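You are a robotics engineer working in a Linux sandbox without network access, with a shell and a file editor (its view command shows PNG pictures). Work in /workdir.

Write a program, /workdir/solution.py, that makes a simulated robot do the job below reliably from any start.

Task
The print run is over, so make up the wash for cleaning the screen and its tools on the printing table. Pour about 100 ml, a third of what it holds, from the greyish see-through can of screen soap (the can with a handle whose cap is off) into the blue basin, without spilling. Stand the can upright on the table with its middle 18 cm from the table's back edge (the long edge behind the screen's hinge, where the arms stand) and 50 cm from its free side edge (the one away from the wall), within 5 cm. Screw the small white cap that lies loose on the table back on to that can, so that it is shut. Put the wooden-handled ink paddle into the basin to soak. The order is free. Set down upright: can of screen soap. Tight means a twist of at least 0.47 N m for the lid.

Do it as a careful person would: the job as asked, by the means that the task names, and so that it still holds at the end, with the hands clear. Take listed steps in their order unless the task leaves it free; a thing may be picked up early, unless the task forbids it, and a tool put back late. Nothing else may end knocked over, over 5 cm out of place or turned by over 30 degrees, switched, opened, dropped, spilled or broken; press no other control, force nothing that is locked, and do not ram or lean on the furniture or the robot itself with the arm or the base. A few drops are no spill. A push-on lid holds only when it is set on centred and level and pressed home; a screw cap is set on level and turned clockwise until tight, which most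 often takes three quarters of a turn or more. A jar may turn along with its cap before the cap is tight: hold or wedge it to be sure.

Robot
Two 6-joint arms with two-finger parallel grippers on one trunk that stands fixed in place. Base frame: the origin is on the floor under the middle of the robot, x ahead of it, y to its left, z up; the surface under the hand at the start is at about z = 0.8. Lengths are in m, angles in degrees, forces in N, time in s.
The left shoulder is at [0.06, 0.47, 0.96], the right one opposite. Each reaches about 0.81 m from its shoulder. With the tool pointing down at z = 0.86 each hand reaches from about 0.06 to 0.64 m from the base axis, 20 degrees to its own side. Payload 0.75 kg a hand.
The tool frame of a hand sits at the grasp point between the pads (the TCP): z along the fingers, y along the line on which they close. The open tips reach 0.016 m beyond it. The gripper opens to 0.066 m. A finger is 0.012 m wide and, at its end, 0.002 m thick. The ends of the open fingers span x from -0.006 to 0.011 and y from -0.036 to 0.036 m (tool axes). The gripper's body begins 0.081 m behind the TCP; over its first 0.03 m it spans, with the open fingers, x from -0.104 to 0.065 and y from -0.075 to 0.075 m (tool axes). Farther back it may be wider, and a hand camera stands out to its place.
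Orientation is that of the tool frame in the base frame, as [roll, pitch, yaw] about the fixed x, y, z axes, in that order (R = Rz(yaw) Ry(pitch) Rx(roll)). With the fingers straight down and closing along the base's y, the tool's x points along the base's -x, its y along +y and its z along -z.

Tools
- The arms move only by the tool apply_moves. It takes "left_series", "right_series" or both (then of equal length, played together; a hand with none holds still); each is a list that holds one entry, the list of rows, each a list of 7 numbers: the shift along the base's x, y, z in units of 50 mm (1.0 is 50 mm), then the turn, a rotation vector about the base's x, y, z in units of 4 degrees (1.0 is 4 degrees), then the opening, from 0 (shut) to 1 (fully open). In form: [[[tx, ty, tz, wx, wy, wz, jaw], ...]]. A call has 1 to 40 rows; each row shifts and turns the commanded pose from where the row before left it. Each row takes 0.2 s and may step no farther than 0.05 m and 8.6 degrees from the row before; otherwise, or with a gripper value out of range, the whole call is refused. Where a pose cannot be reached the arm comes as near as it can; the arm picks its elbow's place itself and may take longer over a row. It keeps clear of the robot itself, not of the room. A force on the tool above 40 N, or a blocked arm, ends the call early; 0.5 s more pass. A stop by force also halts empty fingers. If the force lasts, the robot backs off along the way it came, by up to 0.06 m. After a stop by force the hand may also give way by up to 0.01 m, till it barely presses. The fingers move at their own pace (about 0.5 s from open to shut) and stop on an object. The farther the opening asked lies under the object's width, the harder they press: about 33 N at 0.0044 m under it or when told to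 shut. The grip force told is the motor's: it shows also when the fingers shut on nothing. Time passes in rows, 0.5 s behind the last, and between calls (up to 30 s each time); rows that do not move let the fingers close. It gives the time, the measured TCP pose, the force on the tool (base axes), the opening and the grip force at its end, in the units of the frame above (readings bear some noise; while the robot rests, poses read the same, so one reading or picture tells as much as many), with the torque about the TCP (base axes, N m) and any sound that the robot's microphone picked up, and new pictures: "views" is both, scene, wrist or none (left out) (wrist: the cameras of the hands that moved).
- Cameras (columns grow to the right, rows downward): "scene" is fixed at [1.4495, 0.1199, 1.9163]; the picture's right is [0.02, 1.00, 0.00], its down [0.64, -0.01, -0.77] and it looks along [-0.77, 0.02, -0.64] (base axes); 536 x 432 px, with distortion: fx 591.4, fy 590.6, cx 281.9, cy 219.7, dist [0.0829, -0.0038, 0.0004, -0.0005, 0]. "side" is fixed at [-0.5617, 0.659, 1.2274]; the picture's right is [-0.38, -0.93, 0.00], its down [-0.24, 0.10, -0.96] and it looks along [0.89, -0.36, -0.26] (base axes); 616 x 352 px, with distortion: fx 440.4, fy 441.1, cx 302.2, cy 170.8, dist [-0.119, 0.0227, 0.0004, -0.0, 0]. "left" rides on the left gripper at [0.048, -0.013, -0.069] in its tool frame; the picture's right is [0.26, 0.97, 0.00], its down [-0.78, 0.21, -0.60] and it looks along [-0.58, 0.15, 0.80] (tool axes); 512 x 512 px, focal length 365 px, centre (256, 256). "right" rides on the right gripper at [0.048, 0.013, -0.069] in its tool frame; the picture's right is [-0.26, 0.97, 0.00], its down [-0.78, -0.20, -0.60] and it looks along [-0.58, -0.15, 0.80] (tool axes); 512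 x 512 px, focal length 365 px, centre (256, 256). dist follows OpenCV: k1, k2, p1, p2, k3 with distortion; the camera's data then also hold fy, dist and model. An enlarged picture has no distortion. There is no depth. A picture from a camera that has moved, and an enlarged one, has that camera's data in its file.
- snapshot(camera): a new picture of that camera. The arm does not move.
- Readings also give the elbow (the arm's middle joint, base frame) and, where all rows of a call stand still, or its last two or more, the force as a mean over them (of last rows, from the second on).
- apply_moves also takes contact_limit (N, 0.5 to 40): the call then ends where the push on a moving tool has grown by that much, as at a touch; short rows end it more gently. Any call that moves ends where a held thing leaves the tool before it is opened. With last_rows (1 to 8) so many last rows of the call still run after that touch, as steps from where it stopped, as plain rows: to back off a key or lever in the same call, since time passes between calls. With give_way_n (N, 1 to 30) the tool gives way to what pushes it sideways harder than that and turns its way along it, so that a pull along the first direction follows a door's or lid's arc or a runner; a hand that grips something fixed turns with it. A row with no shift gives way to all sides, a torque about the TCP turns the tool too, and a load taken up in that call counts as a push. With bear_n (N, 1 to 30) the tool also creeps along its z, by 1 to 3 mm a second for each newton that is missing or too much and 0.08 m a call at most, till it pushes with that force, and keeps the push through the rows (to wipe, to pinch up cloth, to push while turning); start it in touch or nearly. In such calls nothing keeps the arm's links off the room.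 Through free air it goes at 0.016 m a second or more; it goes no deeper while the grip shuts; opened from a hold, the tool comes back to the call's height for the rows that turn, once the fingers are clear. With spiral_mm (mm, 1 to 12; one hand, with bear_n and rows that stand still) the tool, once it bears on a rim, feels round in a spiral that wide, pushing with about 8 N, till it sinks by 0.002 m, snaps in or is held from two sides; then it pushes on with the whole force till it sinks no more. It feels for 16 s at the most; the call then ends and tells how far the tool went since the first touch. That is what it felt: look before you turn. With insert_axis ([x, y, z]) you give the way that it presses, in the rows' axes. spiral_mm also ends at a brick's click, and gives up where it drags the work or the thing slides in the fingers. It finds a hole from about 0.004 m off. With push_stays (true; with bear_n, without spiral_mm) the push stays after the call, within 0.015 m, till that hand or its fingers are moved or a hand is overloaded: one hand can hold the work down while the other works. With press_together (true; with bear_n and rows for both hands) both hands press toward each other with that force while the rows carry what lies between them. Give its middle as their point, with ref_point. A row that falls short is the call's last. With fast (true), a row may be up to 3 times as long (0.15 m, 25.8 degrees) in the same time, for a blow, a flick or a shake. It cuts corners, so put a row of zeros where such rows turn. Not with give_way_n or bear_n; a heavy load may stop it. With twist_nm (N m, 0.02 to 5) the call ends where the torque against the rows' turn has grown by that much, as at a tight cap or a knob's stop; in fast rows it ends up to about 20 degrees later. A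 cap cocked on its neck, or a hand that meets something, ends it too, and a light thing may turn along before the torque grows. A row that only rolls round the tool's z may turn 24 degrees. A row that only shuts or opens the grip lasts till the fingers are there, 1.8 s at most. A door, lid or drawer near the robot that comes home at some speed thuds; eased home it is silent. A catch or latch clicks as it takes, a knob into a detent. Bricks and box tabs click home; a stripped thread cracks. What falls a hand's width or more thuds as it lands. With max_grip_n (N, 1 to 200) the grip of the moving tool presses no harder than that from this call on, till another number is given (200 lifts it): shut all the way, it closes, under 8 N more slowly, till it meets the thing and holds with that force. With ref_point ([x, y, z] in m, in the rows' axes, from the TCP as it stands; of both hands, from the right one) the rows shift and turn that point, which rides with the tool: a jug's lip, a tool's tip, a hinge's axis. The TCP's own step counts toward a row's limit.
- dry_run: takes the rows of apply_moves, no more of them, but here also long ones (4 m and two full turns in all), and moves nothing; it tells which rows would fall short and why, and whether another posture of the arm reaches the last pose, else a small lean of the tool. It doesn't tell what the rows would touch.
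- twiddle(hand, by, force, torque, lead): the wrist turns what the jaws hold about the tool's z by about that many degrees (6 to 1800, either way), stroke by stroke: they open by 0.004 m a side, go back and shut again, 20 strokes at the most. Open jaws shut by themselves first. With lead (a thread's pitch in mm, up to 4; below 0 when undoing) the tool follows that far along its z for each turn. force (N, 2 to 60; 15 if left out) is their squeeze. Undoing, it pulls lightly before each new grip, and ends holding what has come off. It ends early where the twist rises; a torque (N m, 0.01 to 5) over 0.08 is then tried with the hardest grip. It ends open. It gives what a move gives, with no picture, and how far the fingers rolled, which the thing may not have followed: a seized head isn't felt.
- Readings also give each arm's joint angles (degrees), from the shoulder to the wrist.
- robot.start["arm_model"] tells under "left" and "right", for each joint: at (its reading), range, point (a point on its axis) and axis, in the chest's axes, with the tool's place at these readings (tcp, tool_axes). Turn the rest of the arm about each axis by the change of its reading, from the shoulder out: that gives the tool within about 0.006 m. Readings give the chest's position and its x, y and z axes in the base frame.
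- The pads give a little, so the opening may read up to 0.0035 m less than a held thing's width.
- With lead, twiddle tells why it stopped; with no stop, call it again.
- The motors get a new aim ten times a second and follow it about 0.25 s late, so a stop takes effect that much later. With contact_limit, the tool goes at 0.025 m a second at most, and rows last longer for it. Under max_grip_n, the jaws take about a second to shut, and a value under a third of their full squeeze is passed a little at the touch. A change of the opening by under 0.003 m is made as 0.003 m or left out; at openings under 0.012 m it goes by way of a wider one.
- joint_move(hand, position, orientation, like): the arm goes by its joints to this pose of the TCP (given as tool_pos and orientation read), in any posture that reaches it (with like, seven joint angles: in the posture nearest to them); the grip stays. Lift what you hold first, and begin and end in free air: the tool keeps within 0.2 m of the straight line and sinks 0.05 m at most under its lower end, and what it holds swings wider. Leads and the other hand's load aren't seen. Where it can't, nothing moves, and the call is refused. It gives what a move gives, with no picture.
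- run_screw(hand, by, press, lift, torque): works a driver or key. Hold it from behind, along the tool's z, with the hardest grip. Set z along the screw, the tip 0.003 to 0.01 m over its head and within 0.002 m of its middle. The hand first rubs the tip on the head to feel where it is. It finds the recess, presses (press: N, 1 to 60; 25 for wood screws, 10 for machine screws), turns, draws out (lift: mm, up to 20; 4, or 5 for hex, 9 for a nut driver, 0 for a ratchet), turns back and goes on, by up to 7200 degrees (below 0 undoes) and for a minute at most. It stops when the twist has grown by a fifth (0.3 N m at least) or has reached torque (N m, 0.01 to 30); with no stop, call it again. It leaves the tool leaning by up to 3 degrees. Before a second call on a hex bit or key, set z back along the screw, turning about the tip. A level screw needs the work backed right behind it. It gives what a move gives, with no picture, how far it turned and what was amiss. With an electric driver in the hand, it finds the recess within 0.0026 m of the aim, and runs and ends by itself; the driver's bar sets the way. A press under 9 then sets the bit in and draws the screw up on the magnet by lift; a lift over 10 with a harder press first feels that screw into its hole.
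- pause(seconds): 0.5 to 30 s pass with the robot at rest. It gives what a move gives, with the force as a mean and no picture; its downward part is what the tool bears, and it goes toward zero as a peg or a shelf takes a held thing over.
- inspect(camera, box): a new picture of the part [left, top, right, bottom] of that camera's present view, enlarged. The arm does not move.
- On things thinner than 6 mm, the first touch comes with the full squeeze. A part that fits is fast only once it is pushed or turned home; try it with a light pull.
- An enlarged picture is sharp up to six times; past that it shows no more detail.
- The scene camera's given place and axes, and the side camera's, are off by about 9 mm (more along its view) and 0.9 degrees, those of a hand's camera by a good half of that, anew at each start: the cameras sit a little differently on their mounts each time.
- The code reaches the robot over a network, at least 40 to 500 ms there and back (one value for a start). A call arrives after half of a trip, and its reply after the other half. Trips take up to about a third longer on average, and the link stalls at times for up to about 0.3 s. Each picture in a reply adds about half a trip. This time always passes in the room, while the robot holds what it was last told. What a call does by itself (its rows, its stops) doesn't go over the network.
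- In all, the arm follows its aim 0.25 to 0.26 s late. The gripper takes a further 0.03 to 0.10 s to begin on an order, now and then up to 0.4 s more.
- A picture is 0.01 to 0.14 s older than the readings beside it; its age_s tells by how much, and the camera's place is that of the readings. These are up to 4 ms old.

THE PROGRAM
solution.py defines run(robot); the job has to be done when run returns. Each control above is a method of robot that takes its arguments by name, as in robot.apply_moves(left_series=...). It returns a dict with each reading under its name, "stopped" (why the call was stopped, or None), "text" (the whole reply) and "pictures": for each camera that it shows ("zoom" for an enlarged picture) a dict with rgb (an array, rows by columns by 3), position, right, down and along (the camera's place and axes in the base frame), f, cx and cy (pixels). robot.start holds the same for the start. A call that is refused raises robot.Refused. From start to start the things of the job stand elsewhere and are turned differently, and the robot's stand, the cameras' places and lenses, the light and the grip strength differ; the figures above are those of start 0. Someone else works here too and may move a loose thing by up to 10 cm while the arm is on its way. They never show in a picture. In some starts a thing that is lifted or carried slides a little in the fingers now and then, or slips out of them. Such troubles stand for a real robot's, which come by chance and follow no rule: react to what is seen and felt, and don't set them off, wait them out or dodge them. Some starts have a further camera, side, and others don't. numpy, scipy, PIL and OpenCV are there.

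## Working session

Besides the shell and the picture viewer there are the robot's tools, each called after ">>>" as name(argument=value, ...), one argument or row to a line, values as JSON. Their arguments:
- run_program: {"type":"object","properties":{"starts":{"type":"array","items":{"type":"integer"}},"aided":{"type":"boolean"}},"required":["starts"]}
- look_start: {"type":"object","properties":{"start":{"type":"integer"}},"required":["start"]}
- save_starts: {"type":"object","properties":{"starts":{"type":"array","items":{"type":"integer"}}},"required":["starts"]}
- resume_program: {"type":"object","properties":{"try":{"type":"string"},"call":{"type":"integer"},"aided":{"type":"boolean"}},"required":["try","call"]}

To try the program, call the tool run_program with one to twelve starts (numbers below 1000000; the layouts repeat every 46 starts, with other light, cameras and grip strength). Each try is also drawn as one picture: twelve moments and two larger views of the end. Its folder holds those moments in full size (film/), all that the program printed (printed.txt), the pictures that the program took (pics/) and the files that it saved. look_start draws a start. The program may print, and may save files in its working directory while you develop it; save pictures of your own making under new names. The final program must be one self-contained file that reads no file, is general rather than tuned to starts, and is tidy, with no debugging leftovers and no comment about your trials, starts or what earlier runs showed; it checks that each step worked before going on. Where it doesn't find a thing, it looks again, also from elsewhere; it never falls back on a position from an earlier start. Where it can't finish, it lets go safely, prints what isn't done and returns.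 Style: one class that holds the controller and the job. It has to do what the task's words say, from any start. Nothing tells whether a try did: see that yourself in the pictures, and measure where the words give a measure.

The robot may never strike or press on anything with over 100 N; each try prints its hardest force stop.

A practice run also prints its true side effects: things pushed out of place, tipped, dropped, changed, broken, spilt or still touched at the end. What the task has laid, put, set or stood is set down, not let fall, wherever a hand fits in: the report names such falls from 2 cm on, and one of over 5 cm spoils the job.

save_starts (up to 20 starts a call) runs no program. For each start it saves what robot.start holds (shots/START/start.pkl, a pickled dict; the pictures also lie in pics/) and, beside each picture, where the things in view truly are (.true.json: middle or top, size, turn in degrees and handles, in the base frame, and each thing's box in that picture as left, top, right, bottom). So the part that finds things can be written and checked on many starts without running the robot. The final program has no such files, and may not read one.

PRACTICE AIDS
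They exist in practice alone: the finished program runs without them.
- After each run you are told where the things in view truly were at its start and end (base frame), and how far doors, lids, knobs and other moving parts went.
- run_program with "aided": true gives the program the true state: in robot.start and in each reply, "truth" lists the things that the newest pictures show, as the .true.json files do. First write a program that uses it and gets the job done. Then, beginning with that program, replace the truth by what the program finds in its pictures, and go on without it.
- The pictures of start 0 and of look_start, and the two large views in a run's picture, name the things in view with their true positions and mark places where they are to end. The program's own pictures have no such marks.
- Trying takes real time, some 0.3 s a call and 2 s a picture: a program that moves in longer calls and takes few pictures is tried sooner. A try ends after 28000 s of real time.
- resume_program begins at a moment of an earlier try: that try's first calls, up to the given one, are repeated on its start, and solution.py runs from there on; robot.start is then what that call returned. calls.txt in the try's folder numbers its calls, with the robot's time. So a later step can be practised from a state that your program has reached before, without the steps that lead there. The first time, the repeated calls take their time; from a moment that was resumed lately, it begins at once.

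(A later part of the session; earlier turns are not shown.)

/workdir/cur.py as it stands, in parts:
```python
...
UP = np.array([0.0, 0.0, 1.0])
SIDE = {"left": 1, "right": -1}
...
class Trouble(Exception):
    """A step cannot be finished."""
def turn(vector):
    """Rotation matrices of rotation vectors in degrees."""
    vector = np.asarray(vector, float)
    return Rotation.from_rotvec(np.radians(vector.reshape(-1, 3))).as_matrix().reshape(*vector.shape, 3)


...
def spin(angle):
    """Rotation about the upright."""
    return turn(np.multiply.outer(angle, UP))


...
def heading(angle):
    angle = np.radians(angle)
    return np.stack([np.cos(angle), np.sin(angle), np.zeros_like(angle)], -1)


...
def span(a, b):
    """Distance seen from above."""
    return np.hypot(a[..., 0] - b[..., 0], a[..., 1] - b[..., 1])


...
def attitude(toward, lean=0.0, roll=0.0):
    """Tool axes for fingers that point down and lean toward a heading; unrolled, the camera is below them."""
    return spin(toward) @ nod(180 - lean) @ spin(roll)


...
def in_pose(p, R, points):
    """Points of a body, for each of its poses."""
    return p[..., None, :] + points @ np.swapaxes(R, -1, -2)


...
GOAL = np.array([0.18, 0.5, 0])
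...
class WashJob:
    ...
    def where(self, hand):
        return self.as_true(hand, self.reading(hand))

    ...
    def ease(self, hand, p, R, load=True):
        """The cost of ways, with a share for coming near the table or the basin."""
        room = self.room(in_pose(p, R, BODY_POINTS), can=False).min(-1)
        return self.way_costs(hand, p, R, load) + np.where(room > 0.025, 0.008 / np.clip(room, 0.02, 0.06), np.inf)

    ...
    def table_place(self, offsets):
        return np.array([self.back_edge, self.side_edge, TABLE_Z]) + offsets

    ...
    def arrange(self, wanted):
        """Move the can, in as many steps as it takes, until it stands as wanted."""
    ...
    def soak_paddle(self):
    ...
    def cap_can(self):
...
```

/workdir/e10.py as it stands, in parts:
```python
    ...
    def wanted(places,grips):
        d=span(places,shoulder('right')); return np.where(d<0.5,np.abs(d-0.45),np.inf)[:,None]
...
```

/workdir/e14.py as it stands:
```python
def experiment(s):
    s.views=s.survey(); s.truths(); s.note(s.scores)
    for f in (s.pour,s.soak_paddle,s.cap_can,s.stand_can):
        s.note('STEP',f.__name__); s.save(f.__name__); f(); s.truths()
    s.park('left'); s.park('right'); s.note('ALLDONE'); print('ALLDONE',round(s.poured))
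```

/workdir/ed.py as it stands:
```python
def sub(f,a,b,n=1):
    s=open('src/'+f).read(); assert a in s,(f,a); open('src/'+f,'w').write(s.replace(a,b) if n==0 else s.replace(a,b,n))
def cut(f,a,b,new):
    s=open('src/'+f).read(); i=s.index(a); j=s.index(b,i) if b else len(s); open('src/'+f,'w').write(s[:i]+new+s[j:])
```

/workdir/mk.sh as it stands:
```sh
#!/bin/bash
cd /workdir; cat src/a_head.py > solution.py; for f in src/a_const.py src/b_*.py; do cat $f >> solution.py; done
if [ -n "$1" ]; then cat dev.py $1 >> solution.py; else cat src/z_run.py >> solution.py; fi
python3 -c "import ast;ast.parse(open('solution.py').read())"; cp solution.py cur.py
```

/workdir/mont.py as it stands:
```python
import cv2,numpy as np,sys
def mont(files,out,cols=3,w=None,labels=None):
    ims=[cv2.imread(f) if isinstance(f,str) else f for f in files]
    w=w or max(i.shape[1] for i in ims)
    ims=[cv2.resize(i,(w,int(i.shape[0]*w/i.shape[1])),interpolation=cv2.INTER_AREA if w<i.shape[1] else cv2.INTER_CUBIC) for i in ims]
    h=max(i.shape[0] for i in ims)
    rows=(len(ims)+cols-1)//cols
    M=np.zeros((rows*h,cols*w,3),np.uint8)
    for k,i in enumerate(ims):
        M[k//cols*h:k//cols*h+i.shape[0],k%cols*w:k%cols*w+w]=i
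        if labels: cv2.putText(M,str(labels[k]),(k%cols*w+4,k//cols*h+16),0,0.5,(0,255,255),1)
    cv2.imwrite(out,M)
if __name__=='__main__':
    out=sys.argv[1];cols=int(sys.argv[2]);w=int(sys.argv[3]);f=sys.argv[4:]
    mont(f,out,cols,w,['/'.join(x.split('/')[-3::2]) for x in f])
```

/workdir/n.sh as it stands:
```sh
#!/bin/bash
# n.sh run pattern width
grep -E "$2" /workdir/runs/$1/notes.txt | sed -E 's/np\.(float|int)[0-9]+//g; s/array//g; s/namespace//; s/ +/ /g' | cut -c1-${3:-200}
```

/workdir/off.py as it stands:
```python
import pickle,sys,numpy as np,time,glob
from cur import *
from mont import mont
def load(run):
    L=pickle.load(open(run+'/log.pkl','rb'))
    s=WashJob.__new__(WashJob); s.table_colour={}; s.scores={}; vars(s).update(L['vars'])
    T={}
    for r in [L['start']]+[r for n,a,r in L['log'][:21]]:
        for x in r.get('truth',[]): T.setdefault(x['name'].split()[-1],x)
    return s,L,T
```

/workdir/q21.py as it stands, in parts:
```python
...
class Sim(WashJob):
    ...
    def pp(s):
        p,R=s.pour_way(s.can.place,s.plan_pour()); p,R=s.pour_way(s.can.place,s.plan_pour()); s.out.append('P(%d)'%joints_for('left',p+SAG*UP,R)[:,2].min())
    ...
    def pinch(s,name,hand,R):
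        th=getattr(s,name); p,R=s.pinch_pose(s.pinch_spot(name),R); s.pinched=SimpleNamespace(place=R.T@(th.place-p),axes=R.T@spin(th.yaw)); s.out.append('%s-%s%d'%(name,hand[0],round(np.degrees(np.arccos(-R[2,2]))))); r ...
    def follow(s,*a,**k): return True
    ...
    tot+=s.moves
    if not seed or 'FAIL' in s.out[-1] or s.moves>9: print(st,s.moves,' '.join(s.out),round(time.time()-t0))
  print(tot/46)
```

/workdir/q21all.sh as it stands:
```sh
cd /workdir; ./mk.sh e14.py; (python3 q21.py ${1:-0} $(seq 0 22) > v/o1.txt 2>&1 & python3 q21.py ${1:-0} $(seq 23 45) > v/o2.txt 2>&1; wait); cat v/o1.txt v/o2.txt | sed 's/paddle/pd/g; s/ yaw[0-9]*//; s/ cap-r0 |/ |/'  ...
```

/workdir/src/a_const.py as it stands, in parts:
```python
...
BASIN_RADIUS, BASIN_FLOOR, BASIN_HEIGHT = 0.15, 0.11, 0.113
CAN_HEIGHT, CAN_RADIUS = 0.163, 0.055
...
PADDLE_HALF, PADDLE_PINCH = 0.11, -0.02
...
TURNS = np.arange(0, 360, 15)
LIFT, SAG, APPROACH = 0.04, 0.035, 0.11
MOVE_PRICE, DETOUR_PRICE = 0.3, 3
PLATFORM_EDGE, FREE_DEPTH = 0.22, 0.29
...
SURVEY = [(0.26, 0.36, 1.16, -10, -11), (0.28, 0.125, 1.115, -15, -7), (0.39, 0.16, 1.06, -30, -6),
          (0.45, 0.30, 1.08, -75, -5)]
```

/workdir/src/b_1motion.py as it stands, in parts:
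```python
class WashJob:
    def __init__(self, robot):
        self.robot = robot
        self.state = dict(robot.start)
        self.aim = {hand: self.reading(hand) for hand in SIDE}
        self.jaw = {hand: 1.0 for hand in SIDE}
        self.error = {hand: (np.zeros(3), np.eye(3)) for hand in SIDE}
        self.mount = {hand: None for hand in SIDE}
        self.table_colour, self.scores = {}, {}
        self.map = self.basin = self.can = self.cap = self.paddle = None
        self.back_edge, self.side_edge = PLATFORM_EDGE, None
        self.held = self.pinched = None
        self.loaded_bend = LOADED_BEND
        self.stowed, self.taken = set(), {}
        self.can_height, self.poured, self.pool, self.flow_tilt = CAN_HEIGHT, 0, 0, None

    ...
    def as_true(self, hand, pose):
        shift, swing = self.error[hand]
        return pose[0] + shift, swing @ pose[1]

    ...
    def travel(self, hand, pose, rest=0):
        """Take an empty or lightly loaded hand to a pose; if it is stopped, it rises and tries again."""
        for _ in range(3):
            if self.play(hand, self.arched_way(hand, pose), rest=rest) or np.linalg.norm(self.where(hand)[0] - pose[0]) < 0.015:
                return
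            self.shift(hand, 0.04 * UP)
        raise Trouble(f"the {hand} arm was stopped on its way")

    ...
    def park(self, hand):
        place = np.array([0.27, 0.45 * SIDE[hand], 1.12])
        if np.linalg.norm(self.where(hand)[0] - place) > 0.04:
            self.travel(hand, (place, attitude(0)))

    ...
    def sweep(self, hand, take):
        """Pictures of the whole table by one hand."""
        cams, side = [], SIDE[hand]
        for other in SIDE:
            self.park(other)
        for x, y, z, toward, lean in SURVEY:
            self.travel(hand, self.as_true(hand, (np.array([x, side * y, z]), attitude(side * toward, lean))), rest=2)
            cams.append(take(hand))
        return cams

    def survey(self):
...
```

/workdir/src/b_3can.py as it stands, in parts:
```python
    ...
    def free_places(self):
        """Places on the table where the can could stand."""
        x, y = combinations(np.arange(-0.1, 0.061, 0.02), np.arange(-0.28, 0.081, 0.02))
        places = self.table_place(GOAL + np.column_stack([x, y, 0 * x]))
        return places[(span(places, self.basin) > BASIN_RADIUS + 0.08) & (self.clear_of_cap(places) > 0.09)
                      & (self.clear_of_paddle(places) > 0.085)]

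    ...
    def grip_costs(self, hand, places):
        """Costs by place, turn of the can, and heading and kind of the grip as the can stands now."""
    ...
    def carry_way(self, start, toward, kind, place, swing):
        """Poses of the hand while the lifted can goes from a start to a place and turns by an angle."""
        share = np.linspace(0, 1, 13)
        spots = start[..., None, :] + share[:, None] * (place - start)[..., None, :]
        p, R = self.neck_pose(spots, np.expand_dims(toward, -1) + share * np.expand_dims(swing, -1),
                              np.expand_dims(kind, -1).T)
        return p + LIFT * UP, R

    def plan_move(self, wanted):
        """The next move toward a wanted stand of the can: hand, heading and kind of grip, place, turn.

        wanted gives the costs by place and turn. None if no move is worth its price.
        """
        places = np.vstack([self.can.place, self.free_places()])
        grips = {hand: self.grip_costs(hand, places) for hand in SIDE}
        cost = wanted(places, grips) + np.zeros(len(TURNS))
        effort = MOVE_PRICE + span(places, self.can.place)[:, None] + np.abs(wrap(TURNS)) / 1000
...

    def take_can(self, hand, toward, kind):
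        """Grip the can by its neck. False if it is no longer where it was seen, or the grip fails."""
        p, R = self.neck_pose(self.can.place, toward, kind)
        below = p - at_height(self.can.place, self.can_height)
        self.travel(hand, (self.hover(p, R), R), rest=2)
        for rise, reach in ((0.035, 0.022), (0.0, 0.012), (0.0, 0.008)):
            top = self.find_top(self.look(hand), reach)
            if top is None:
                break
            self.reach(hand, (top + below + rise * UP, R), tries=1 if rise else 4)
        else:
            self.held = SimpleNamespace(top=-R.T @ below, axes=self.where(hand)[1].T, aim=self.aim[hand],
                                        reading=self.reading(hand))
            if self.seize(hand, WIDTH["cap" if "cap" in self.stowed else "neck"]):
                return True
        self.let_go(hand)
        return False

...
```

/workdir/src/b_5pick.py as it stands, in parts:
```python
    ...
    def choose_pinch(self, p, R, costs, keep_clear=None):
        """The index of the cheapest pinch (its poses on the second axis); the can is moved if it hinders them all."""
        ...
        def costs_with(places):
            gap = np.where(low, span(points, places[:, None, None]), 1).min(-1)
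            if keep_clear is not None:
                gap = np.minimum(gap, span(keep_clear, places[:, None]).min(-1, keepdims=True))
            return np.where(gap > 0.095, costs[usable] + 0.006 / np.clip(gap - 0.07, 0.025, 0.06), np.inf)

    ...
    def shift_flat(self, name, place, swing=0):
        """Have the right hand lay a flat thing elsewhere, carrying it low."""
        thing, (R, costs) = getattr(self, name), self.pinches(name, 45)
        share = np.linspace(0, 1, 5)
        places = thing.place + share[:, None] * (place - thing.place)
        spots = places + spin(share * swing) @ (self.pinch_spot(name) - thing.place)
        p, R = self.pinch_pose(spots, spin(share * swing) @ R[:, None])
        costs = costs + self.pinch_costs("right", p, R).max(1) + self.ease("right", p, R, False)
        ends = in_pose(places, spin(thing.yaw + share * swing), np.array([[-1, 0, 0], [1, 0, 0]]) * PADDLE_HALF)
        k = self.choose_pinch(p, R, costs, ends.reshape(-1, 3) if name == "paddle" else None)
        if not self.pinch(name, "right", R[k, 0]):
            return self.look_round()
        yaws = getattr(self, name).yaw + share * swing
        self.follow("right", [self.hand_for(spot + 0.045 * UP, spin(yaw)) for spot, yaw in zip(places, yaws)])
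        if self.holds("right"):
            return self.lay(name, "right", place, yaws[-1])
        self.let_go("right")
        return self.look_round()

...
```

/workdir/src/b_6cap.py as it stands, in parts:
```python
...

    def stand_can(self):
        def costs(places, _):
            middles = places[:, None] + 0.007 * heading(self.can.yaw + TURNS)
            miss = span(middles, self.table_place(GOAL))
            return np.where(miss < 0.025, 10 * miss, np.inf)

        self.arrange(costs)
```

```bash
cd /workdir && cp -r src src_bak_a && cat > /tmp/ed1.py <<'EOF'
from ed import *
cut('b_3can.py','    def plan_move(self, wanted):','    def take_can(','''    def carry_costs(self, hand, start, toward, kind, place, turned):
        """Costs of carrying the can from starts to places, each the better way round, and the angles of those ways."""
        swings, costs = np.array([turned % 360, turned % 360 - 360]), []
        for swing in swings:
            p, R = self.carry_way(start, toward, kind, place, swing)
            clear = span(p, self.basin).min(1) >= np.minimum(BASIN_RADIUS + 0.075, span(start, self.basin) - 0.002)
            effort = MOVE_PRICE + span(start, place) + np.abs(swing) / 1000
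            costs.append(np.where(clear, effort + np.maximum(self.ease(hand, p, R), self.ease(hand, p + SAG * UP, R)), np.inf))
        return np.min(costs, 0), np.choose(np.argmin(costs, 0), swings)

    def costs_before(self, cost, hand, places, grip):
        """From the costs of the can's stands: their costs if the hand may first move the can once."""
        ends = (cost[..., None, None] + grip).reshape(cost.size, -1)
        totals = grip.reshape(cost.size, -1) + ends.min(0)
        stand = np.flatnonzero(totals.min(1) + MOVE_PRICE < cost.ravel())
        before = cost.copy()
        if len(stand):
            way = totals[stand].argmin(1)
            (n, k), (m, turned) = (np.unravel_index(index, cost.shape) for index in (stand, ends.argmin(0)[way]))
            j, kind = np.unravel_index(way, grip.shape[2:])
            carry, _ = self.carry_costs(hand, places[n], TURNS[j] + TURNS[k], kind, places[m], TURNS[turned] - TURNS[k])
            before[n, k] = np.minimum(cost[n, k], totals[stand, way] + carry)
        return before

    def plan_move(self, wanted):
        """The next move toward a wanted stand of the can: hand, heading and kind of grip, place, turn.

        wanted gives the costs by place and turn. None if no move is worth its price.
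        """
        places = np.vstack([self.can.place, self.free_places()])
        grips = {hand: self.grip_costs(hand, places) for hand in SIDE}
        cost = wanted(places, grips) + np.zeros(len(TURNS))
        best, least = (cost[0, 0], None), cost.min()
        for moves in (1, 2, 3, 4):
            if best[0] < least + moves * (MOVE_PRICE + 1):
                break
            if moves > 1:
                cost = np.min([self.costs_before(cost, hand, places, grips[hand]) for hand in SIDE], 0)
            for hand, grip in grips.items():
                total = cost[..., None, None] + grip + grip[0, 0]
                order = np.argsort(total, None)[:min(1500, (total < best[0]).sum())]
                if len(order):
                    n, k, j, kind = np.unravel_index(order, total.shape)
                    carry, swing = self.carry_costs(hand, self.can.place, TURNS[j], kind, places[n], TURNS[k])
                    m = (total.flat[order] + carry).argmin()
                    if total.flat[order[m]] + carry[m] < best[0]:
                        best = total.flat[order[m]] + carry[m], (hand, TURNS[j[m]], kind[m], places[n[m]], swing[m])
        if not np.isfinite(best[0]):
            raise Trouble("there is no way to move the can to where it is needed")
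        return best[1]

''')
sub('a_const.py','MOVE_PRICE, DETOUR_PRICE = 0.3, 3','MOVE_PRICE = 0.5')
EOF
python3 /tmp/ed1.py 2>&1 || PYTHONPATH=. python3 /tmp/ed1.py; sed -i 's/np.arccos(-R\[2,2\])/np.arccos(min(1,-R[2,2]))/' q21.py; time ./q21all.sh 0 2>&1 | cut -c1-220
```

```text
0 5 l3/30(67) P(57) | l3/0(74) pd-l0 | cap-r0 l3/-45(71) r5/-45(77) st(0.35,-0.12) 98 | r5/0(69) | 4
1 5 l3/15(62) P(68) | l3/0(72) pd-l0 | cap-r0 l3/-15(71) r1/-90(67) st(0.37,-0.15) 99 | r5/0(76) | 4
2 6 l3/-15(64) P(81) | l3/0(71) pd-l15 | cap-r0 l3/-30(70) r3/-60(69) r1/-75(73) st(0.40,-0.17) 99 | r5/0(74) | 6
3 9 l3/15(73) r5/15(75) r1/90(74) P(67) | r1/0(77) pd-l0 | r3/0(63) cap-r23 l5/-15(72) r1/-120(73) st(0.40,-0.18) 92 | r5/0(73) l3/0(72) | 5
4 6 r5/-75(75) r5/-15(71) P(69) | pd-l0 | l5/0(70) cap-r0 l5/-15(76) r1/120(73) st(0.35,-0.13) 81 | r5/0(76) | 5
5 3 r5/-15(72) P(58) | pd-l15 | cap-r23 r5/75(73) st(0.40,-0.17) 77 | r5/0(74) | 3
6 4 l5/-75(65) P(97) | pd-l23 | cap-r23 l1/60(72) r5/30(69) st(0.40,-0.13) 80 | r5/0(58) | 4
7 3 P(92) | pd-l8 | cap-r8 l5/15(72) r1/165(72) st(0.34,-0.12) 89 | r5/0(69) | 4
8 5 l3/0(71) P(80) | l3/15(72) pd-l0 | cap-r0 l3/-30(68) r1/-105(71) st(0.35,-0.14) 86 | r5/0(69) | 4
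9 6 l3/15(59) l5/-15(66) P(46) | l5/30(66) pd-l23 | cap-r0 l5/-45(58) r1/-165(72) st(0.40,-0.17) 98 | r5/0(74) | 4
10 4 l5/-30(67) P(93) | pd-l0 | cap-r15 l5/-15(73) r1/105(74) st(0.35,-0.12) 76 | r5/0(69) | 4
11 4 P(71) | pd-l8 | l5/0(71) cap-r8 l5/-30(75) r1/-150(72) st(0.35,-0.14) 93 | r5/0(69) | 4
12 6 r5/-30(71) P(70) | r4/0(78) pd-l23 | r5/15(76) cap-r0 r5/0(74) r1/105(76) st(0.37,-0.14) 90 | r5/0(85) | 5
13 4 l5/0(74) P(78) | pd-l8 | cap-r23 l5/0(71) r1/135(71) st(0.35,-0.12) 86 | r5/0(69) | 4
14 4 P(71) | pd-l8 | l5/0(72) cap-r8 l5/0(78) r1/150(74) st(0.35,-0.13) 88 | r5/0(69) | 4
15 5 l3/-15(48) P(73) | l3/15(72) pd-l0 | cap-r0 l3/-30(68) r1/-105(71) st(0.35,-0.14) 89 | r5/0(69) | 5
16 3 P(68) | pd-l0 | cap-r0 l5/-15(76) r1/-120(73) st(0.35,-0.15) 90 | r5/0(76) | 4
17 4 P(57) | pd-l8 | r3/30(69) cap-r8 r3/30(73) r1/120(77) st(0.37,-0.15) 95 | r5/0(76) | 4
18 5 l5/-60(75) P(104) | l5/0(88) pd-l0 | cap-r15 l1/60(68) r5/30(71) st(0.35,-0.13) 84 | r5/0(67) | 4
19 5 l3/-45(68) l4/-60(70) P(79) | pd-l0 | cap-r23 l5/-15(73) r1/120(73) st(0.35,-0.12) 81 | r5/0(69) | 5
20 6 r5/45(73) r0/90(73) P(72) | pd-l8 | l5/0(73) cap-r8 l4/-30(72) r1/-105(72) st(0.35,-0.14) 89 | r5/0(69) | 5
21 6 r3/0(59) l3/30(69) P(71) | l3/0(74) pd-l15 | cap-r0 l3/-15(71) r1/-90(69) st(0.36,-0.15) 94 | r5/0(76) | 5
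22 4 l3/0(73) P(92) | pd-l0 | cap-r0 l5/15(71) r1/150(73) st(0.35,-0.13) 74 | r5/0(76) | 4
2.4347826086956523
23 7 l3/15(70) l3/15(69) l3/0(69) P(65) | l3/0(69) pd-l0 | cap-r8 l3/-15(68) r1/-105(70) st(0.35,-0.14) 85 | r5/0(69) | 5
24 7 r4/-90(76) r4/-15(72) P(64) | r4/0(73) pd-l15 | r4/15(73) cap-r0 r4/0(72) r1/90(84) st(0.37,-0.19) 89 | r5/0(76) | 4
25 7 l5/-45(68) r1/-45(71) P(66) | pd-l0 | l5/30(68) cap-r23 l5/45(73) r5/45(72) st(0.39,-0.13) 80 | r5/0(58) l4/0(75) | 4
26 4 P(83) | l5/0(84) pd-l15 | cap-r0 l5/0(79) r1/120(74) st(0.35,-0.13) 86 | r5/0(69) | 4
27 5 l3/-75(61) l4/-45(74) P(77) | pd-l15 | cap-r0 l5/-15(76) r1/120(73) st(0.35,-0.13) 84 | r5/0(76) | 5
28 6 l5/-30(75) l5/-45(69) P(73) | pd-l0 | l5/15(80) cap-r15 l4/45(75) r5/45(69) st(0.40,-0.16) 84 | r5/0(73) | 5
29 6 l3/0(67) l3/0(70) P(61) | l3/15(73) pd-l15 | cap-r0 l3/-15(71) r1/-90(67) st(0.37,-0.15) 99 | r5/0(76) | 5
30 5 l5/-30(73) P(74) | pd-l0 | l5/30(76) cap-r8 l4/-15(68) r1/135(72) st(0.35,-0.13) 88 | r5/0(69) | 4
31 5 l3/15(68) P(71) | l3/0(76) pd-l0 | cap-r0 l1/-75(69) r5/-30(75) st(0.35,-0.12) 85 | r5/0(69) | 4
32 4 P(73) | pd-l15 | cap-r15 l5/-45(69) r1/-180(67) st(0.40,-0.18) 93 | r5/0(73) l3/15(69) | 4
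33 6 r3/-90(72) r4/-15(72) P(70) | pd-l8 | r5/15(73) cap-r0 l3/30(74) r5/45(77) st(0.35,-0.13) 73 | r5/0(76) | 5
34 3 P(87) | pd-l0 | cap-r15 l5/0(79) r1/135(71) st(0.35,-0.12) 79 | r5/0(69) | 4
35 4 r5/45(68) P(79) | pd-l23 | cap-r15 l5/-15(76) r1/135(73) st(0.35,-0.13) 89 | r5/0(76) | 4
36 7 r5/0(70) r5/-90(69) r5/-15(68) P(66) | pd-l23 | r5/15(69) cap-r8 l1/60(68) r5/30(73) st(0.35,-0.12) 81 | r5/0(69) | 4
37 6 l3/-45(73) l4/-60(75) P(76) | pd-l7 | l5/15(77) cap-r0 l5/-15(73) r1/120(73) st(0.35,-0.13) 80 | r5/0(76) | 6
38 7 r5/0(73) l3/-60(69) l4/-45(80) P(81) | pd-l7 | l5/15(78) cap-r15 l3/45(72) r5/30(78) st(0.35,-0.13) 73 | r5/0(67) | 4
39 6 r3/30(63) P(68) | r1/0(73) pd-l0 | r4/45(75) cap-r8 l1/75(71) r5/30(92) st(0.35,-0.12) 73 | r5/0(69) | 4
40 6 l3/45(71) l3/0(79) P(64) | l3/0(72) pd-l0 | cap-r8 l3/-15(71) r3/-75(72) st(0.36,-0.16) 92 | r5/0(69) | 5
41 5 l5/-45(73) P(96) | l5/0(84) pd-l0 | cap-r0 l3/45(75) r5/30(75) st(0.36,-0.12) 75 | r5/0(69) | 4
42 7 l3/-15(67) P(78) | l3/0(69) pd-l8 | cap-r15 l3/-30(72) l5/-15(72) r1/-120(73) st(0.40,-0.18) 94 | r5/0(73) l3/15(69) | 6
43 9 r5/-30(70) r5/-30(87) r4/0(79) r4/0(79) P(55) | r5/0(87) pd-r0 pd-l30 | r4/15(77) cap-r0 r4/0(77) r1/120(81) st(0.41,-0.21) 101 | r5/0(92) | 5
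44 4 l3/0(75) P(75) | pd-l0 | cap-r15 l5/-15(78) r1/-150(70) st(0.35,-0.13) 93 | r5/0(67) | 4
45 6 r5/-15(76) P(64) | r5/0(79) pd-l30 | r4/15(73) cap-r0 r4/0(71) r1/90(85) st(0.35,-0.17) 81 | r5/0(76) | 4
2.869565217391304
real	1m42.967s
user	2m59.420s
sys	0m19.624s
```

```bash
cd /workdir && cat > /tmp/ed2.py <<'EOF'
from ed import *
cut('b_6cap.py','    def stand_can(self):',None,'''    def stand_can(self):
        def costs(places, _):
            miss = span(places[:, None] + 0.007 * heading(self.can.yaw + TURNS), self.table_place(GOAL))
            miss[0, 0] -= 0.008
            return np.where(miss < 0.028, 600 * miss**2, np.inf)

        self.arrange(costs)
''')
EOF
PYTHONPATH=. python3 /tmp/ed2.py; for s in 1 2 3; do ./q21all.sh $s 2>&1 | cut -c1-220; done
```

```text
2.630434782608696
36 3 r3/-90(54) r4/-15(70) P(68) | r4/0(84) pd-l23 | FAIL there is no way to move the can to where it is needed 1
2.5869565217391304
2.4347826086956523
2.5869565217391304
2.4347826086956523
2.760869565217391
```

```bash
cd /workdir && cat > q31.py <<'EOF'
from q21 import *
s=Sim(36,np.random.default_rng(136))
print(s.can,s.cap,s.paddle,s.basin,s.back_edge,s.side_edge)
s.pp(); s.soak_paddle(); print(s.can,s.out); print(s.free_places().shape)
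try: s.cap_can()
except Trouble as e:
    import traceback; traceback.print_exc()
print(s.can,s.cap,s.out)
EOF
python3 q31.py 2>&1 | tail -30 | cut -c1-300
```

```text
Traceback (most recent call last):
  File "/workdir/q31.py", line 5, in <module>
    try: s.cap_can()
         ~~~~~~~~~^^
  File "/workdir/cur.py", line 1478, in cap_can
    self.shift_flat("cap", spot, swing)
    ~~~~~~~~~~~~~~~^^^^^^^^^^^^^^^^^^^^
  File "/workdir/cur.py", line 1276, in shift_flat
    k = self.choose_pinch(p, R, costs, ends.reshape(-1, 3) if name == "paddle" else None)
  File "/workdir/cur.py", line 1225, in choose_pinch
    self.arrange(lambda places, _: costs_with(places).min(1)[:, None])
    ~~~~~~~~~~~~^^^^^^^^^^^^^^^^^^^^^^^^^^^^^^^^^^^^^^^^^^^^^^^^^^^^^^
  File "/workdir/q21.py", line 22, in arrange
    m=s.plan_move(wanted)
  File "/workdir/cur.py", line 967, in plan_move
    raise Trouble("there is no way to move the can to where it is needed")
cur.Trouble: there is no way to move the can to where it is needed
namespace(place=array([ 0.5282, -0.0345,  0.8   ]), yaw=87.0) namespace(place=array([0.4419, 0.0348, 0.8   ]), yaw=0) namespace(place=array([ 0.346, -0.039,  0.8  ]), yaw=97.0) [0.437 0.334 0.8  ] 0.27 -0.42
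namespace(place=array([ 0.5102, -0.1406,  0.8   ]), yaw=np.float64(-20.090296271537685)) ['r3/-90(54)', 'r4/-15(70)', 'P(69)', 'r4/0(72)', 'paddle-l23', 'yaw75']
(87, 3)
namespace(place=array([ 0.5102, -0.1406,  0.8   ]), yaw=np.float64(-20.090296271537685)) namespace(place=array([0.4419, 0.0348, 0.8   ]), yaw=0) ['r3/-90(54)', 'r4/-15(70)', 'P(69)', 'r4/0(72)', 'paddle-l23', 'yaw75']
```

```bash
cd /workdir && cat > /tmp/ed3.py <<'EOF'
from ed import *
sub('b_5pick.py','''        """Have the right hand lay a flat thing elsewhere, carrying it low."""''','''        """Have the right hand lay a flat thing elsewhere, carrying it low unless the can cannot make way."""''')
sub('b_5pick.py','''        ends = in_pose(places, spin(thing.yaw + share * swing), np.array([[-1, 0, 0], [1, 0, 0]]) * PADDLE_HALF)
        k = self.choose_pinch(p, R, costs, ends.reshape(-1, 3) if name == "paddle" else None)
''','''        ends = in_pose(places, spin(thing.yaw + share * swing), np.outer([-1, 1], [(name == "paddle") * PADDLE_HALF, 0, 0]))
        try:
            k, height = self.choose_pinch(p, R, costs, ends), 0.045
        except Trouble:
            k, height = self.choose_pinch(p[:, ::4], R[:, ::4], costs, ends[::4]), CAN_HEIGHT + 0.04
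''')
sub('b_5pick.py','spot + 0.045 * UP, spin(yaw))','spot + height * UP, spin(yaw))')
sub('b_5pick.py','span(keep_clear, places[:, None])','span(keep_clear.reshape(-1, 3), places[:, None])')
sub('b_1motion.py','''        cams, side = [], SIDE[hand]
        for other in SIDE:
            self.park(other)
        for x, y, z, toward, lean in SURVEY:
            self.travel(hand, self.as_true(hand, (np.array([x, side * y, z]), attitude(side * toward, lean))), rest=2)
''','''        cams, side = [], SIDE[hand]
        aside = SURVEY_SHIFTS[self.sweeps[hand] % len(SURVEY_SHIFTS)]
        self.sweeps[hand] += 1
        for other in SIDE:
            self.park(other)
        for *place, toward, lean in SURVEY:
            self.travel(hand, self.as_true(hand, ((place + aside) * [1, side, 1], attitude(side * toward, lean))), rest=2)
''')
sub('b_1motion.py','"""Pictures of the whole table by one hand."""','"""Pictures of the whole table by one hand, each time from somewhat other places."""')
sub('b_1motion.py','''        self.mount = {hand: None for hand in SIDE}
''','''        self.mount = {hand: None for hand in SIDE}
        self.sweeps = {hand: 0 for hand in SIDE}
''')
open('src/a_const.py','a').write('''SURVEY_SHIFTS = np.array([[0, 0, 0], [-0.02, 0.02, 0], [0.015, 0.04, 0.01]])
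''')
EOF
PYTHONPATH=. python3 /tmp/ed3.py; ./mk.sh e14.py; python3 q21.py 1 36; sed -i 's/if not seed or/if not seed or len(sys.argv)==3 or/' q21.py;  python3 q21.py 1 36 | cut -c1-200; tail -5 src/a_const.py; ./mk.sh e14.py
```

```text
0.10869565217391304
36 5 r3/-90(54) r4/-15(70) P(66) | r4/0(83) paddle-l23 yaw75 | cap-r30 r1/105(57) st(0.36,-0.14) 89 cap-r0 | r5/0(69) | 2
0.10869565217391304
# Places from which the left hand looks over the table (x, y, z, heading, lean); the right one mirrors them.
SURVEY = [(0.26, 0.36, 1.16, -10, -11), (0.28, 0.125, 1.115, -15, -7), (0.39, 0.16, 1.06, -30, -6),
          (0.45, 0.30, 1.08, -75, -5)]

SURVEY_SHIFTS = np.array([[0, 0, 0], [-0.02, 0.02, 0], [0.015, 0.04, 0.01]])
```

>>> run_program(
  starts=[2,5,135,9,43,24,15,3],
  aided=true,
)

```text
start 2: the program ran to its end; ended at 887 s after 466 calls; force stops 0; side effects: none; picture: runs/023_start2/film.png
truly, at the start (base frame, m): can of screen soap middle [0.532, 0.069, 0.881], turned -81.0 degrees; blue basin middle [0.463, 0.403, 0.856], turned 94.0 degrees; back strip of the printing table top [0.445, 0.13, 0.8], turned 90.0 degrees; ink paddle middle [0.352, -0.021, 0.806], turned 95.0 degrees; lid middle [0.47, -0.11, 0.808], turned 90.0 degrees
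truly, at the end (base frame, m): can of screen soap middle [0.489, 0.045, 0.881], turned 103.0 degrees; blue basin middle [0.461, 0.4, 0.856], turned 94.0 degrees; back strip of the printing table top [0.445, 0.13, 0.8], turned 90.0 degrees; ink paddle middle [0.464, 0.399, 0.812], turned 62.0 degrees
ALLDONE 105

start 5: the program ran to its end; ended at 1376 s after 661 calls; force stops 0; side effects: none; picture: runs/023_start5/film.png
truly, at the start (base frame, m): can of screen soap middle [0.575, -0.046, 0.881], turned 16.0 degrees; blue basin middle [0.458, 0.308, 0.856], turned 104.0 degrees; back strip of the printing table top [0.445, 0.13, 0.8], turned 90.0 degrees; ink paddle middle [0.347, -0.084, 0.806], turned -99.0 degrees
truly, at the end (base frame, m): can of screen soap middle [0.509, 0.045, 0.881], turned 76.0 degrees; blue basin middle [0.458, 0.308, 0.856], turned 104.0 degrees; back strip of the printing table top [0.445, 0.13, 0.8], turned 90.0 degrees; ink paddle middle [0.458, 0.309, 0.81], turned 1.0 degrees
ALLDONE 104

start 135: the simulator could not run this start; take another

start 9: the simulator could not run this start; take another

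start 43: the program ran to its end; ended at 106 s after 61 calls; force stops 0; side effects: none; picture: runs/023_start43/film.png
truly, at the start (base frame, m): can of screen soap middle [0.577, -0.185, 0.881], turned 41.0 degrees; blue basin middle [0.468, 0.224, 0.856], turned -77.0 degrees; back strip of the printing table top [0.445, 0.03, 0.8], turned 90.0 degrees; ink paddle middle [0.366, -0.153, 0.806], turned 96.0 degrees
truly, at the end (base frame, m): can of screen soap middle [0.577, -0.185, 0.881], turned 41.0 degrees; blue basin middle [0.468, 0.224, 0.856], turned -77.0 degrees; back strip of the printing table top [0.445, 0.03, 0.8], turned 90.0 degrees; ink paddle middle [0.366, -0.153, 0.806], turned 96.0 degrees; lid middle [0.47, -0.21, 0.808], turned 90.0 degrees; pink squeegee middle [0.73, -0.321, 0.81], turned -74.0 degrees; roll of grey tape middle [0.622, -0.45, 0.812], turned 90.0 degrees; clear tape on the mesh middle [0.835, 0.05, 0.811], its own corners [[0.847, -0.075, 0.811], [0.847, 0.175, 0.811], [0.823, 0.175, 0.811], [0.823, -0.075, 0.811]], 100% lying open
1602, in experiment
    s.note('STEP',f.__name__); s.save(f.__name__); f(); s.truths()
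                                                   ~^^
  File "solution.py", line 1168, in pour
    grip = self.plan_pour()
  File "solution.py", line 1097, in plan_pour
    self.arrange(lambda places, grips: self.pour_costs(places, grips).min(2) + self.roomy(places))
    ~~~~~~~~~~~~^^^^^^^^^^^^^^^^^^^^^^^^^^^^^^^^^^^^^^^^^^^^^^^^^^^^^^^^^^^^^^^^^^^^^^^^^^^^^^^^^^
  File "solution.py", line 1041, in arrange
    self.need("can", "basin")
    ~~~~~~~~~^^^^^^^^^^^^^^^^
  File "solution.py", line 872, in need
    raise Trouble(f"the {name} is not to be found")
<run_path>.Trouble: the basin is not to be found

start 24: the simulator could not run this start; take another

start 15: the simulator could not run this start; take another

start 3: the program ran to its end; ended at 1413 s after 750 calls; force stops 0; side effects: none; picture: runs/023_start3/film.png
truly, at the start (base frame, m): can of screen soap middle [0.491, 0.124, 0.881], turned 111.0 degrees; blue basin middle [0.48, 0.36, 0.856], turned 90.0 degrees; back strip of the printing table top [0.445, 0.18, 0.8], turned 90.0 degrees; ink paddle middle [0.38, 0.05, 0.806], turned 90.0 degrees
truly, at the end (base frame, m): can of screen soap middle [0.488, 0.068, 0.881], turned 58.0 degrees; blue basin middle [0.481, 0.357, 0.856], turned 90.0 degrees; ink paddle middle [0.483, 0.357, 0.81], turned 90.0 degrees
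ALLDONE 104
```

```bash
cd /workdir; ls -d runs/023*; for r in 135 9 24 15; do ls runs/023_start$r 2>&1 | head -8; done; ./n.sh 023_start43 'ERR|LOOK|basin|study|Trouble|!' 260; free -m; df -h /workdir | tail -1
```

```text
runs/023_start135
runs/023_start15
runs/023_start2
runs/023_start24
runs/023_start3
runs/023_start43
runs/023_start5
runs/023_start9
ck_pour.pkl
ck_soak_paddle.pkl
pics
printed.txt
solution.py
ck_pour.pkl
ck_soak_paddle.pkl
pics
printed.txt
solution.py
ck_pour.pkl
ck_soak_paddle.pkl
pics
printed.txt
solution.py
ck_cap_can.pkl
ck_pour.pkl
ck_soak_paddle.pkl
pics
printed.txt
solution.py
[21 35] study (place=([ 0.5639, -0.1976, 0.8 ]), yaw=(42)) 4.6822
[21 35] ERR basin None can (([-2, -3]), 1) at [ 0.5661 -0.1945 0.8 ] 41.0 tilt 0 pad (([-3, -4]), 0) cap [-2 -2]
[21 35] {'basin': (0.49137141812472124), 'can': (5.184904), 'paddle': (0.886377849013226), 'cap': (0.9171696901321411), 'yaw': (13.39526200603008)}
[21 35] LOOKROUND
[41 70] study (place=([ 0.564 , -0.1976, 0.8 ]), yaw=(42)) 4.3317
[41 70] ERR basin None can (([-2, -3]), 1) at [ 0.5661 -0.1945 0.8 ] 41.0 tilt 0 pad (([-3, -5]), 0) cap [-2 -2]
[41 70] LOOKROUND
[61 106] study (place=([ 0.5642, -0.1974, 0.8 ]), yaw=(42)) 4.0346
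[61 106] ERR basin None can (([-2, -3]), 1) at [ 0.5661 -0.1945 0.8 ] 41.0 tilt 0 pad (([-3, -5]), 0) cap [-2 -2]
 self.need("can", "basin")
 raise Trouble(f"the {name} is not to be found")
<run_path>.Trouble: the basin is not to be found
               total        used        free      shared  buff/cache   available
Mem:            3984         288        3775          13          88        3695
Swap:              0           0           0
/dev/vda        252G  5.9G   76G   8% /
```

```bash
cd /workdir && cat off.py; for r in 2 5 3; do echo == $r; ./n.sh 023_start$r 'ERR|LOOK|STEP|MOVE|pool|twist|soaked|!|ALLD' 170; done
```

```text
import pickle,sys,numpy as np,time,glob
from cur import *
from mont import mont
def load(run):
    L=pickle.load(open(run+'/log.pkl','rb'))
    s=WashJob.__new__(WashJob); s.table_colour={}; s.scores={}; vars(s).update(L['vars'])
    T={}
    for r in [L['start']]+[r for n,a,r in L['log'][:21]]:
        for x in r.get('truth',[]): T.setdefault(x['name'].split()[-1],x)
    return s,L,T
== 2
[22 36] ERR basin [-3 -4] can (([0, 0]), 0) at [0.5297 0.0833 0.8 ] -81.0 tilt 0 pad (([1, 0]), 0) cap [1 2]
[22 36] STEP pour
[22 36] MOVE ('left', (300), (3), ([0.46 , 0.056, 0.8 ]), (-15))
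[43 64] MOVE None
[53 79] LOOKROUND
[74 116] ERR basin [-3 -4] can (([1, 0]), 0) at [0.4598 0.0575 0.8 ] -93.0 tilt 0 pad (([0, 1]), 0) cap [1 2]
[74 116] MOVE None
[82 130] LOOKROUND
[103 167] ERR basin [-3 -4] can (([1, 0]), 0) at [0.4598 0.0575 0.8 ] -93.0 tilt 0 pad (([1, 0]), 0) cap [1 2]
[103 167] MOVE None
[114 184] LOOKROUND
[135 222] ERR basin [-3 -4] can (([1, 0]), 0) at [0.4598 0.0575 0.8 ] -93.0 tilt 0 pad (([1, 0]), 0) cap [1 2]
[135 222] MOVE None
[163 273] MOVE None
[204 323] pool 87.8 91 56.5 26 0 26 0.0281
[207 330] pool 90.0 93 77.0 22 30 49 0.0281
[210 336] pool 92.3 95 102.0 37 31 85 0.0281
[213 342] pool 93.8 97 102.0 0 19 105 0.0281
[225 368] ERR basin [-3 -4] can (([0, 0]), -1) at [0.463 0.0615 0.8 ] -90.0 tilt 0 pad (([1, 0]), 0) cap [1 2]
[225 368] STEP soak_paddle
[225 368] MOVE ('left', (285), (3), ([0.5 , 0.116, 0.8 ]), (0))
[248 398] MOVE None
[273 462] soaked None 0.5325
[273 462] LOOKROUND
[294 504] ERR basin [-4 -4] can (([0, 0]), 2) at [0.4997 0.1195 0.8 ] -89.0 tilt 0 pad (([-2, -4]), 0) cap [1 2]
[294 504] ERR basin [-4 -4] can (([0, 0]), 2) at [0.4997 0.1195 0.8 ] -89.0 tilt 0 pad None cap [1 2]
[294 504] STEP cap_can
[294 504] MOVE None
[318 545] MOVE ('left', (300), (3), ([0.4 , 0.036, 0.8 ]), (-30))
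[341 585] MOVE ('left', (285), (5), ([ 0.4 , -0.124, 0.8 ]), (-15))
[364 677] MOVE ('right', (90), (1), ([ 0.4 , -0.184, 0.8 ]), (-135))
[386 718] MOVE None
[386 718] MOVE None
[421 791] ! apply_moves stopped in row 14 (right hand): it sank and bears again, or is held from two sides; the commanded pose is now the measured one ['the right tool we
[431 821] ! apply_moves stopped in row 37 (right hand): the torque grew by the amount asked; the commanded pose is now the measured one ['stopped in row 37 (right hand): 
[433 823] twist 0.6001
[434 825] twist 0.7193
[435 826] twist 0.7194
[436 828] twist 0.8152
[443 839] ERR basin [-4 -4] can (([2, 1]), 0) at [ 0.3948 -0.1792 0.8 ] 101.0 tilt 0 pad None cap None
[443 839] STEP stand_can
[443 839] MOVE ('right', (75), (5), ([0.5 , 0.036, 0.8 ]), (0))
[465 880] MOVE None
[465 880] ERR basin [-4 -4] can (([0, 1]), 0) at [0.4923 0.0309 0.8 ] 103.0 tilt 0 pad None cap None
[466 887] ALLDONE
== 5
[21 36] ERR basin [ 0 -2] can (([ 4, -1]), 2) at [ 0.5611 -0.05 0.8 ] 16.0 tilt 0 pad (([ 4, -2]), -1) cap [ 5 -1]
[21 36] STEP pour
[21 36] MOVE ('right', (15), (5), ([ 0.544, -0.05 , 0.8 ]), (-15))
[43 70] MOVE ('right', (15), (5), ([ 0.524, -0.03 , 0.8 ]), (-15))
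[66 103] MOVE None
[105 167] pool 90.0 88 36.5 11 0 11 0.0293
[108 174] pool 92.0 90 57.5 16 27 38 0.0293
[111 180] pool 93.9 92 91.0 41 26 79 0.0293
[114 187] pool 95.7 94 102.5 18 25 104 0.0293
[126 215] ERR basin [ 0 -2] can (([5, 0]), 0) at [ 0.5187 -0.0325 0.8 ] -10.0 tilt 0 pad (([ 4, -2]), -1) cap [ 5 -1]
[126 215] STEP soak_paddle
[126 215] MOVE ('right', (0), (5), ([ 0.564, -0.07 , 0.8 ]), (0))
[149 257] MOVE None
[163 286] ! apply_moves None ['left hand out of reach, approached as far as the arm can: row 6 (row 6: the arm is stretched; short by 0.005 m and 0.0 degrees)']
[164 287] ! apply_moves None ['left hand out of reach, approached as far as the arm can: row 1 (row 1: the arm is stretched; short by 0.018 m and 0.0 degrees)']
[171 301] ! apply_moves None ['left hand out of reach, approached as far as the arm can: row 12 (row 12: the arm is stretched; short by 0.014 m and 0.0 degrees)']
[171 301] LOOKROUND
[191 339] ERR basin [0 1] can (([4, 0]), 0) at [ 0.5547 -0.0717 0.8 ] -9.0 tilt 0 pad (([ 5, -1]), -1) cap [ 5 -1]
[191 339] MOVE None
[205 368] ! apply_moves None ['left hand out of reach, approached as far as the arm can: row 7 (row 7: the arm is stretched; short by 0.011 m and 0.0 degrees)']
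[206 385] ! apply_moves None ['left hand out of reach, approached as far as the arm can: row 1 (row 1: the arm is stretched; short by 0.017 m and 0.0 degrees)']
[212 398] ! apply_moves None ['left hand out of reach, approached as far as the arm can: row 12 (row 12: the arm is stretched; short by 0.008 m and 0.0 degrees)']
[212 398] LOOKROUND
[232 440] ERR basin [0 1] can (([ 0, -2]), 3) at [ 0.5547 -0.0717 0.8 ] -9.0 tilt 0 pad (([ 4, -2]), 0) cap [ 5 -1]
[232 440] MOVE None
[239 463] ! apply_moves None ['left hand out of reach, approached as far as the arm can: row 14 (row 14: the arm is stretched; short by 0.007 m and 0.0 degrees)']
[239 463] LOOKROUND
[259 505] ERR basin [ 0 -2] can (([ 0, -2]), 3) at [ 0.5547 -0.0717 0.8 ] -9.0 tilt 0 pad (([ 4, -1]), 0) cap [ 5 -1]
[259 505] MOVE ('right', (0), (5), ([ 0.564, -0.17 , 0.8 ]), (0))
[281 544] MOVE None
[299 582] LOOKROUND
[319 671] ERR basin [0 1] can (([ 5, -1]), 0) at [ 0.5557 -0.1717 0.8 ] -9.0 tilt 0 pad (([ 4, -1]), -1) cap [ 5 -1]
[319 671] MOVE None
[342 722] soaked (place=([0.4604, 0.309 , 0.8 ]), yaw=(1)) 0.6926
[342 722] ERR basin [0 1] can (([ 5, -1]), 0) at [ 0.5557 -0.1717 0.8 ] -9.0 tilt 0 pad None cap [ 5 -1]
[342 722] STEP cap_can
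[342 722] MOVE ('right', (0), (5), ([0.444, 0.07 , 0.8 ]), (30))
[366 769] MOVE None
[386 813] MOVE ('right', (75), (4), ([ 0.404, -0.17 , 0.8 ]), (60))
[408 854] MOVE None
[408 854] MOVE None
[441 926] LOOKROUND
[462 965] ERR basin [ 0 -2] can (([ 4, -1]), -1) at [ 0.401 -0.1784 0.8 ] 82.0 tilt 0 pad None cap [ 5 -2]
[462 965] MOVE None
[462 965] MOVE None
[496 1039] LOOKROUND
[517 1078] ERR basin [ 0 -2] can (([ 4, -1]), -1) at [ 0.4 -0.1794 0.8 ] 82.0 tilt 0 pad None cap [ 6 -1]
[517 1078] MOVE None
[517 1078] MOVE None
[552 1149] ! apply_moves stopped in row 14 (right hand): it sank and bears again, or is held from two sides; the commanded pose is now the measured one ['the right tool w
[564 1176] LOOKROUND
[585 1218] ERR basin [ 0 -2] can (([ 4, -1]), -1) at [ 0.397 -0.1794 0.8 ] 82.0 tilt 0 pad None cap [ 5 -1]
[585 1218] MOVE None
[585 1218] MOVE None
[630 1312] ! apply_moves stopped in row 40 (right hand): the torque grew by the amount asked; the commanded pose is now the measured one ['stopped in row 40 (right hand):
[632 1315] twist 0.6341
[633 1316] twist 0.7864
[634 1318] twist 0.8636
[641 1330] ERR basin [ 0 -2] can (([ 4, -2]), -1) at [ 0.39 -0.1772 0.8 ] 78.0 tilt 0 pad None cap None
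[641 1330] STEP stand_can
[641 1330] MOVE ('right', (75), (5), ([0.504, 0.03 , 0.8 ]), (0))
[660 1370] MOVE None
[660 1370] ERR basin [ 0 -2] can (([ 4, -1]), 1) at [0.5055 0.0309 0.8 ] 76.0 tilt 0 pad None cap None
[661 1376] ALLDONE
== 3
[22 34] ERR basin [-1 -3] can (([ 3, -3]), 0) at [0.4962 0.1105 0.8 ] 111.0 tilt 0 pad (([ 3, -3]), 1) cap [ 5 -3]
[22 34] STEP pour
[22 34] MOVE ('right', (75), (5), ([ 0.404, -0.162, 0.8 ]), (30))
[33 55] ! apply_moves stopped in row 3 (right hand): the held thing left the tool; the commanded pose is now the measured one ['stopped in row 3 (right hand): the held th
[38 64] LOOKROUND
[59 101] ERR basin [-1 -3] can (([ 3, -3]), 2) at [0.4825 0.1217 0.8 ] 100.0 tilt 0 pad (([ 3, -3]), 1) cap [ 5 -3]
[59 101] MOVE ('left', (300), (3), ([0.4854, 0.1192, 0.8 ]), (-30))
[70 117] ! apply_moves stopped in row 1 (left hand): the held thing left the tool; the commanded pose is now the measured one ['stopped in row 1 (left hand): the held thi
[75 124] LOOKROUND
[88 145] ! apply_moves None ['right hand out of reach, approached as far as the arm can: row 1 (row 1: joint 5 at its end (1 is at the shoulder); short by 0.039 m and 2.0
[89 146] ! apply_moves None ['right hand out of reach, approached as far as the arm can: row 1 (row 1: joint 5 at its end (1 is at the shoulder); short by 0.007 m and 0.0
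[98 162] ERR basin [-1 -3] can (([ 3, -3]), 1) at [0.4778 0.1298 0.8 ] 101.0 tilt 0 pad (([ 3, -3]), 1) cap [ 5 -3]
[98 162] MOVE ('left', (300), (3), ([0.504, 0.078, 0.8 ]), (-30))
[117 191] MOVE ('right', (30), (5), ([ 0.444, -0.202, 0.8 ]), (-90))
[143 233] MOVE ('right', (15), (5), ([ 0.544, -0.002, 0.8 ]), (0))
[166 268] MOVE None
[211 331] pool 90.3 89 43.5 16 0 16 0.0292
[214 338] pool 92.4 91 74.5 30 28 46 0.0292
[217 344] pool 94.5 93 99.0 35 28 80 0.0292
[220 350] pool 96.2 95 99.0 0 24 104 0.0292
[232 376] ERR basin [-1 -3] can (([ 5, -3]), 0) at [0.5404 0.005 0.8 ] -20.0 tilt 0 pad (([ 3, -3]), 1) cap [ 5 -3]
[232 376] STEP soak_paddle
[232 376] MOVE None
[254 420] soaked None 0.2544
[254 420] LOOKROUND
[275 462] ERR basin [-5 -3] can (([ 4, -2]), 2) at [0.5404 0.005 0.8 ] -20.0 tilt 0 pad (([ 0, -3]), 2) cap [ 5 -3]
[275 462] ERR basin [-5 -3] can (([ 4, -2]), 2) at [0.5404 0.005 0.8 ] -20.0 tilt 0 pad None cap [ 5 -3]
[275 462] STEP cap_can
[275 462] MOVE ('left', (345), (5), ([0.564, 0.078, 0.8 ]), (15))
[298 506] MOVE None
[322 607] MOVE ('left', (345), (4), ([0.404, 0.118, 0.8 ]), (45))
[347 653] MOVE ('right', (75), (5), ([ 0.404, -0.182, 0.8 ]), (45))
[373 701] MOVE ('right', (75), (4), ([ 0.404, -0.162, 0.8 ]), (0))
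[393 732] MOVE None
[393 732] MOVE None
[428 807] ! apply_moves None ['the right tool went since the first touch: [-0.001, -0.001, -0.0002]']
[440 831] LOOKROUND
[461 869] ERR basin [-5 -3] can (([ 6, -4]), 1) at [ 0.396 -0.1555 0.8 ] 86.0 tilt 0 pad None cap [ 9 -3]
[461 869] MOVE None
[461 869] MOVE None
[495 934] LOOKROUND
[516 972] ERR basin [-5 -3] can (([ 7, -4]), 1) at [ 0.396 -0.1595 0.8 ] 86.0 tilt 0 pad None cap [ 8 -4]
[516 972] MOVE None
[516 972] MOVE None
[558 1051] ! apply_moves stopped in row 14 (right hand): it sank and bears again, or is held from two sides; the commanded pose is now the measured one ['the right tool w
[570 1075] LOOKROUND
[575 1086] ! apply_moves None ['left hand out of reach, approached as far as the arm can: row 1 (row 1: joint 5 at its end (1 is at the shoulder); short by 0.017 m and 1.
[576 1087] ! apply_moves None ['left hand out of reach, approached as far as the arm can: row 1 (row 1: joint 5 at its end (1 is at the shoulder); short by 0.007 m and 0.
[593 1115] ERR basin [-2 -3] can (([ 7, -4]), 1) at [ 0.393 -0.1635 0.8 ] 86.0 tilt 0 pad None cap [ 8 -3]
[593 1115] MOVE None
[593 1115] MOVE None
[635 1193] ! apply_moves None ['the right tool went since the first touch: [0.001, -0.0104, 0.0004]']
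[647 1218] LOOKROUND
[668 1257] ERR basin [-5 -3] can (([ 6, -4]), 1) at [ 0.3987 -0.1655 0.8 ] 89.0 tilt 0 pad None cap [ 9 -4]
[668 1257] MOVE None
[668 1257] MOVE None
[703 1319] ! apply_moves stopped in row 14 (right hand): it sank and bears again, or is held from two sides; the commanded pose is now the measured one ['the right tool w
[713 1347] ! apply_moves stopped in row 39 (right hand): the torque grew by the amount asked; the commanded pose is now the measured one ['stopped in row 39 (right hand):
[715 1349] twist 0.5791
[716 1351] twist 0.6855
[717 1353] twist 0.702
[718 1354] twist 0.762
[719 1356] twist 0.9309
[726 1367] ERR basin [-5 -3] can (([ 6, -4]), -1) at [ 0.3937 -0.1615 0.8 ] 89.0 tilt 0 pad None cap None
[726 1367] STEP stand_can
[726 1367] MOVE ('right', (105), (5), ([0.484, 0.058, 0.8 ]), (-30))
[749 1407] MOVE None
[749 1407] ERR basin [-5 -3] can (([ 3, -2]), 0) at [0.4803 0.0557 0.8 ] 58.0 tilt 0 pad None cap None
[750 1413] ALLDONE
```

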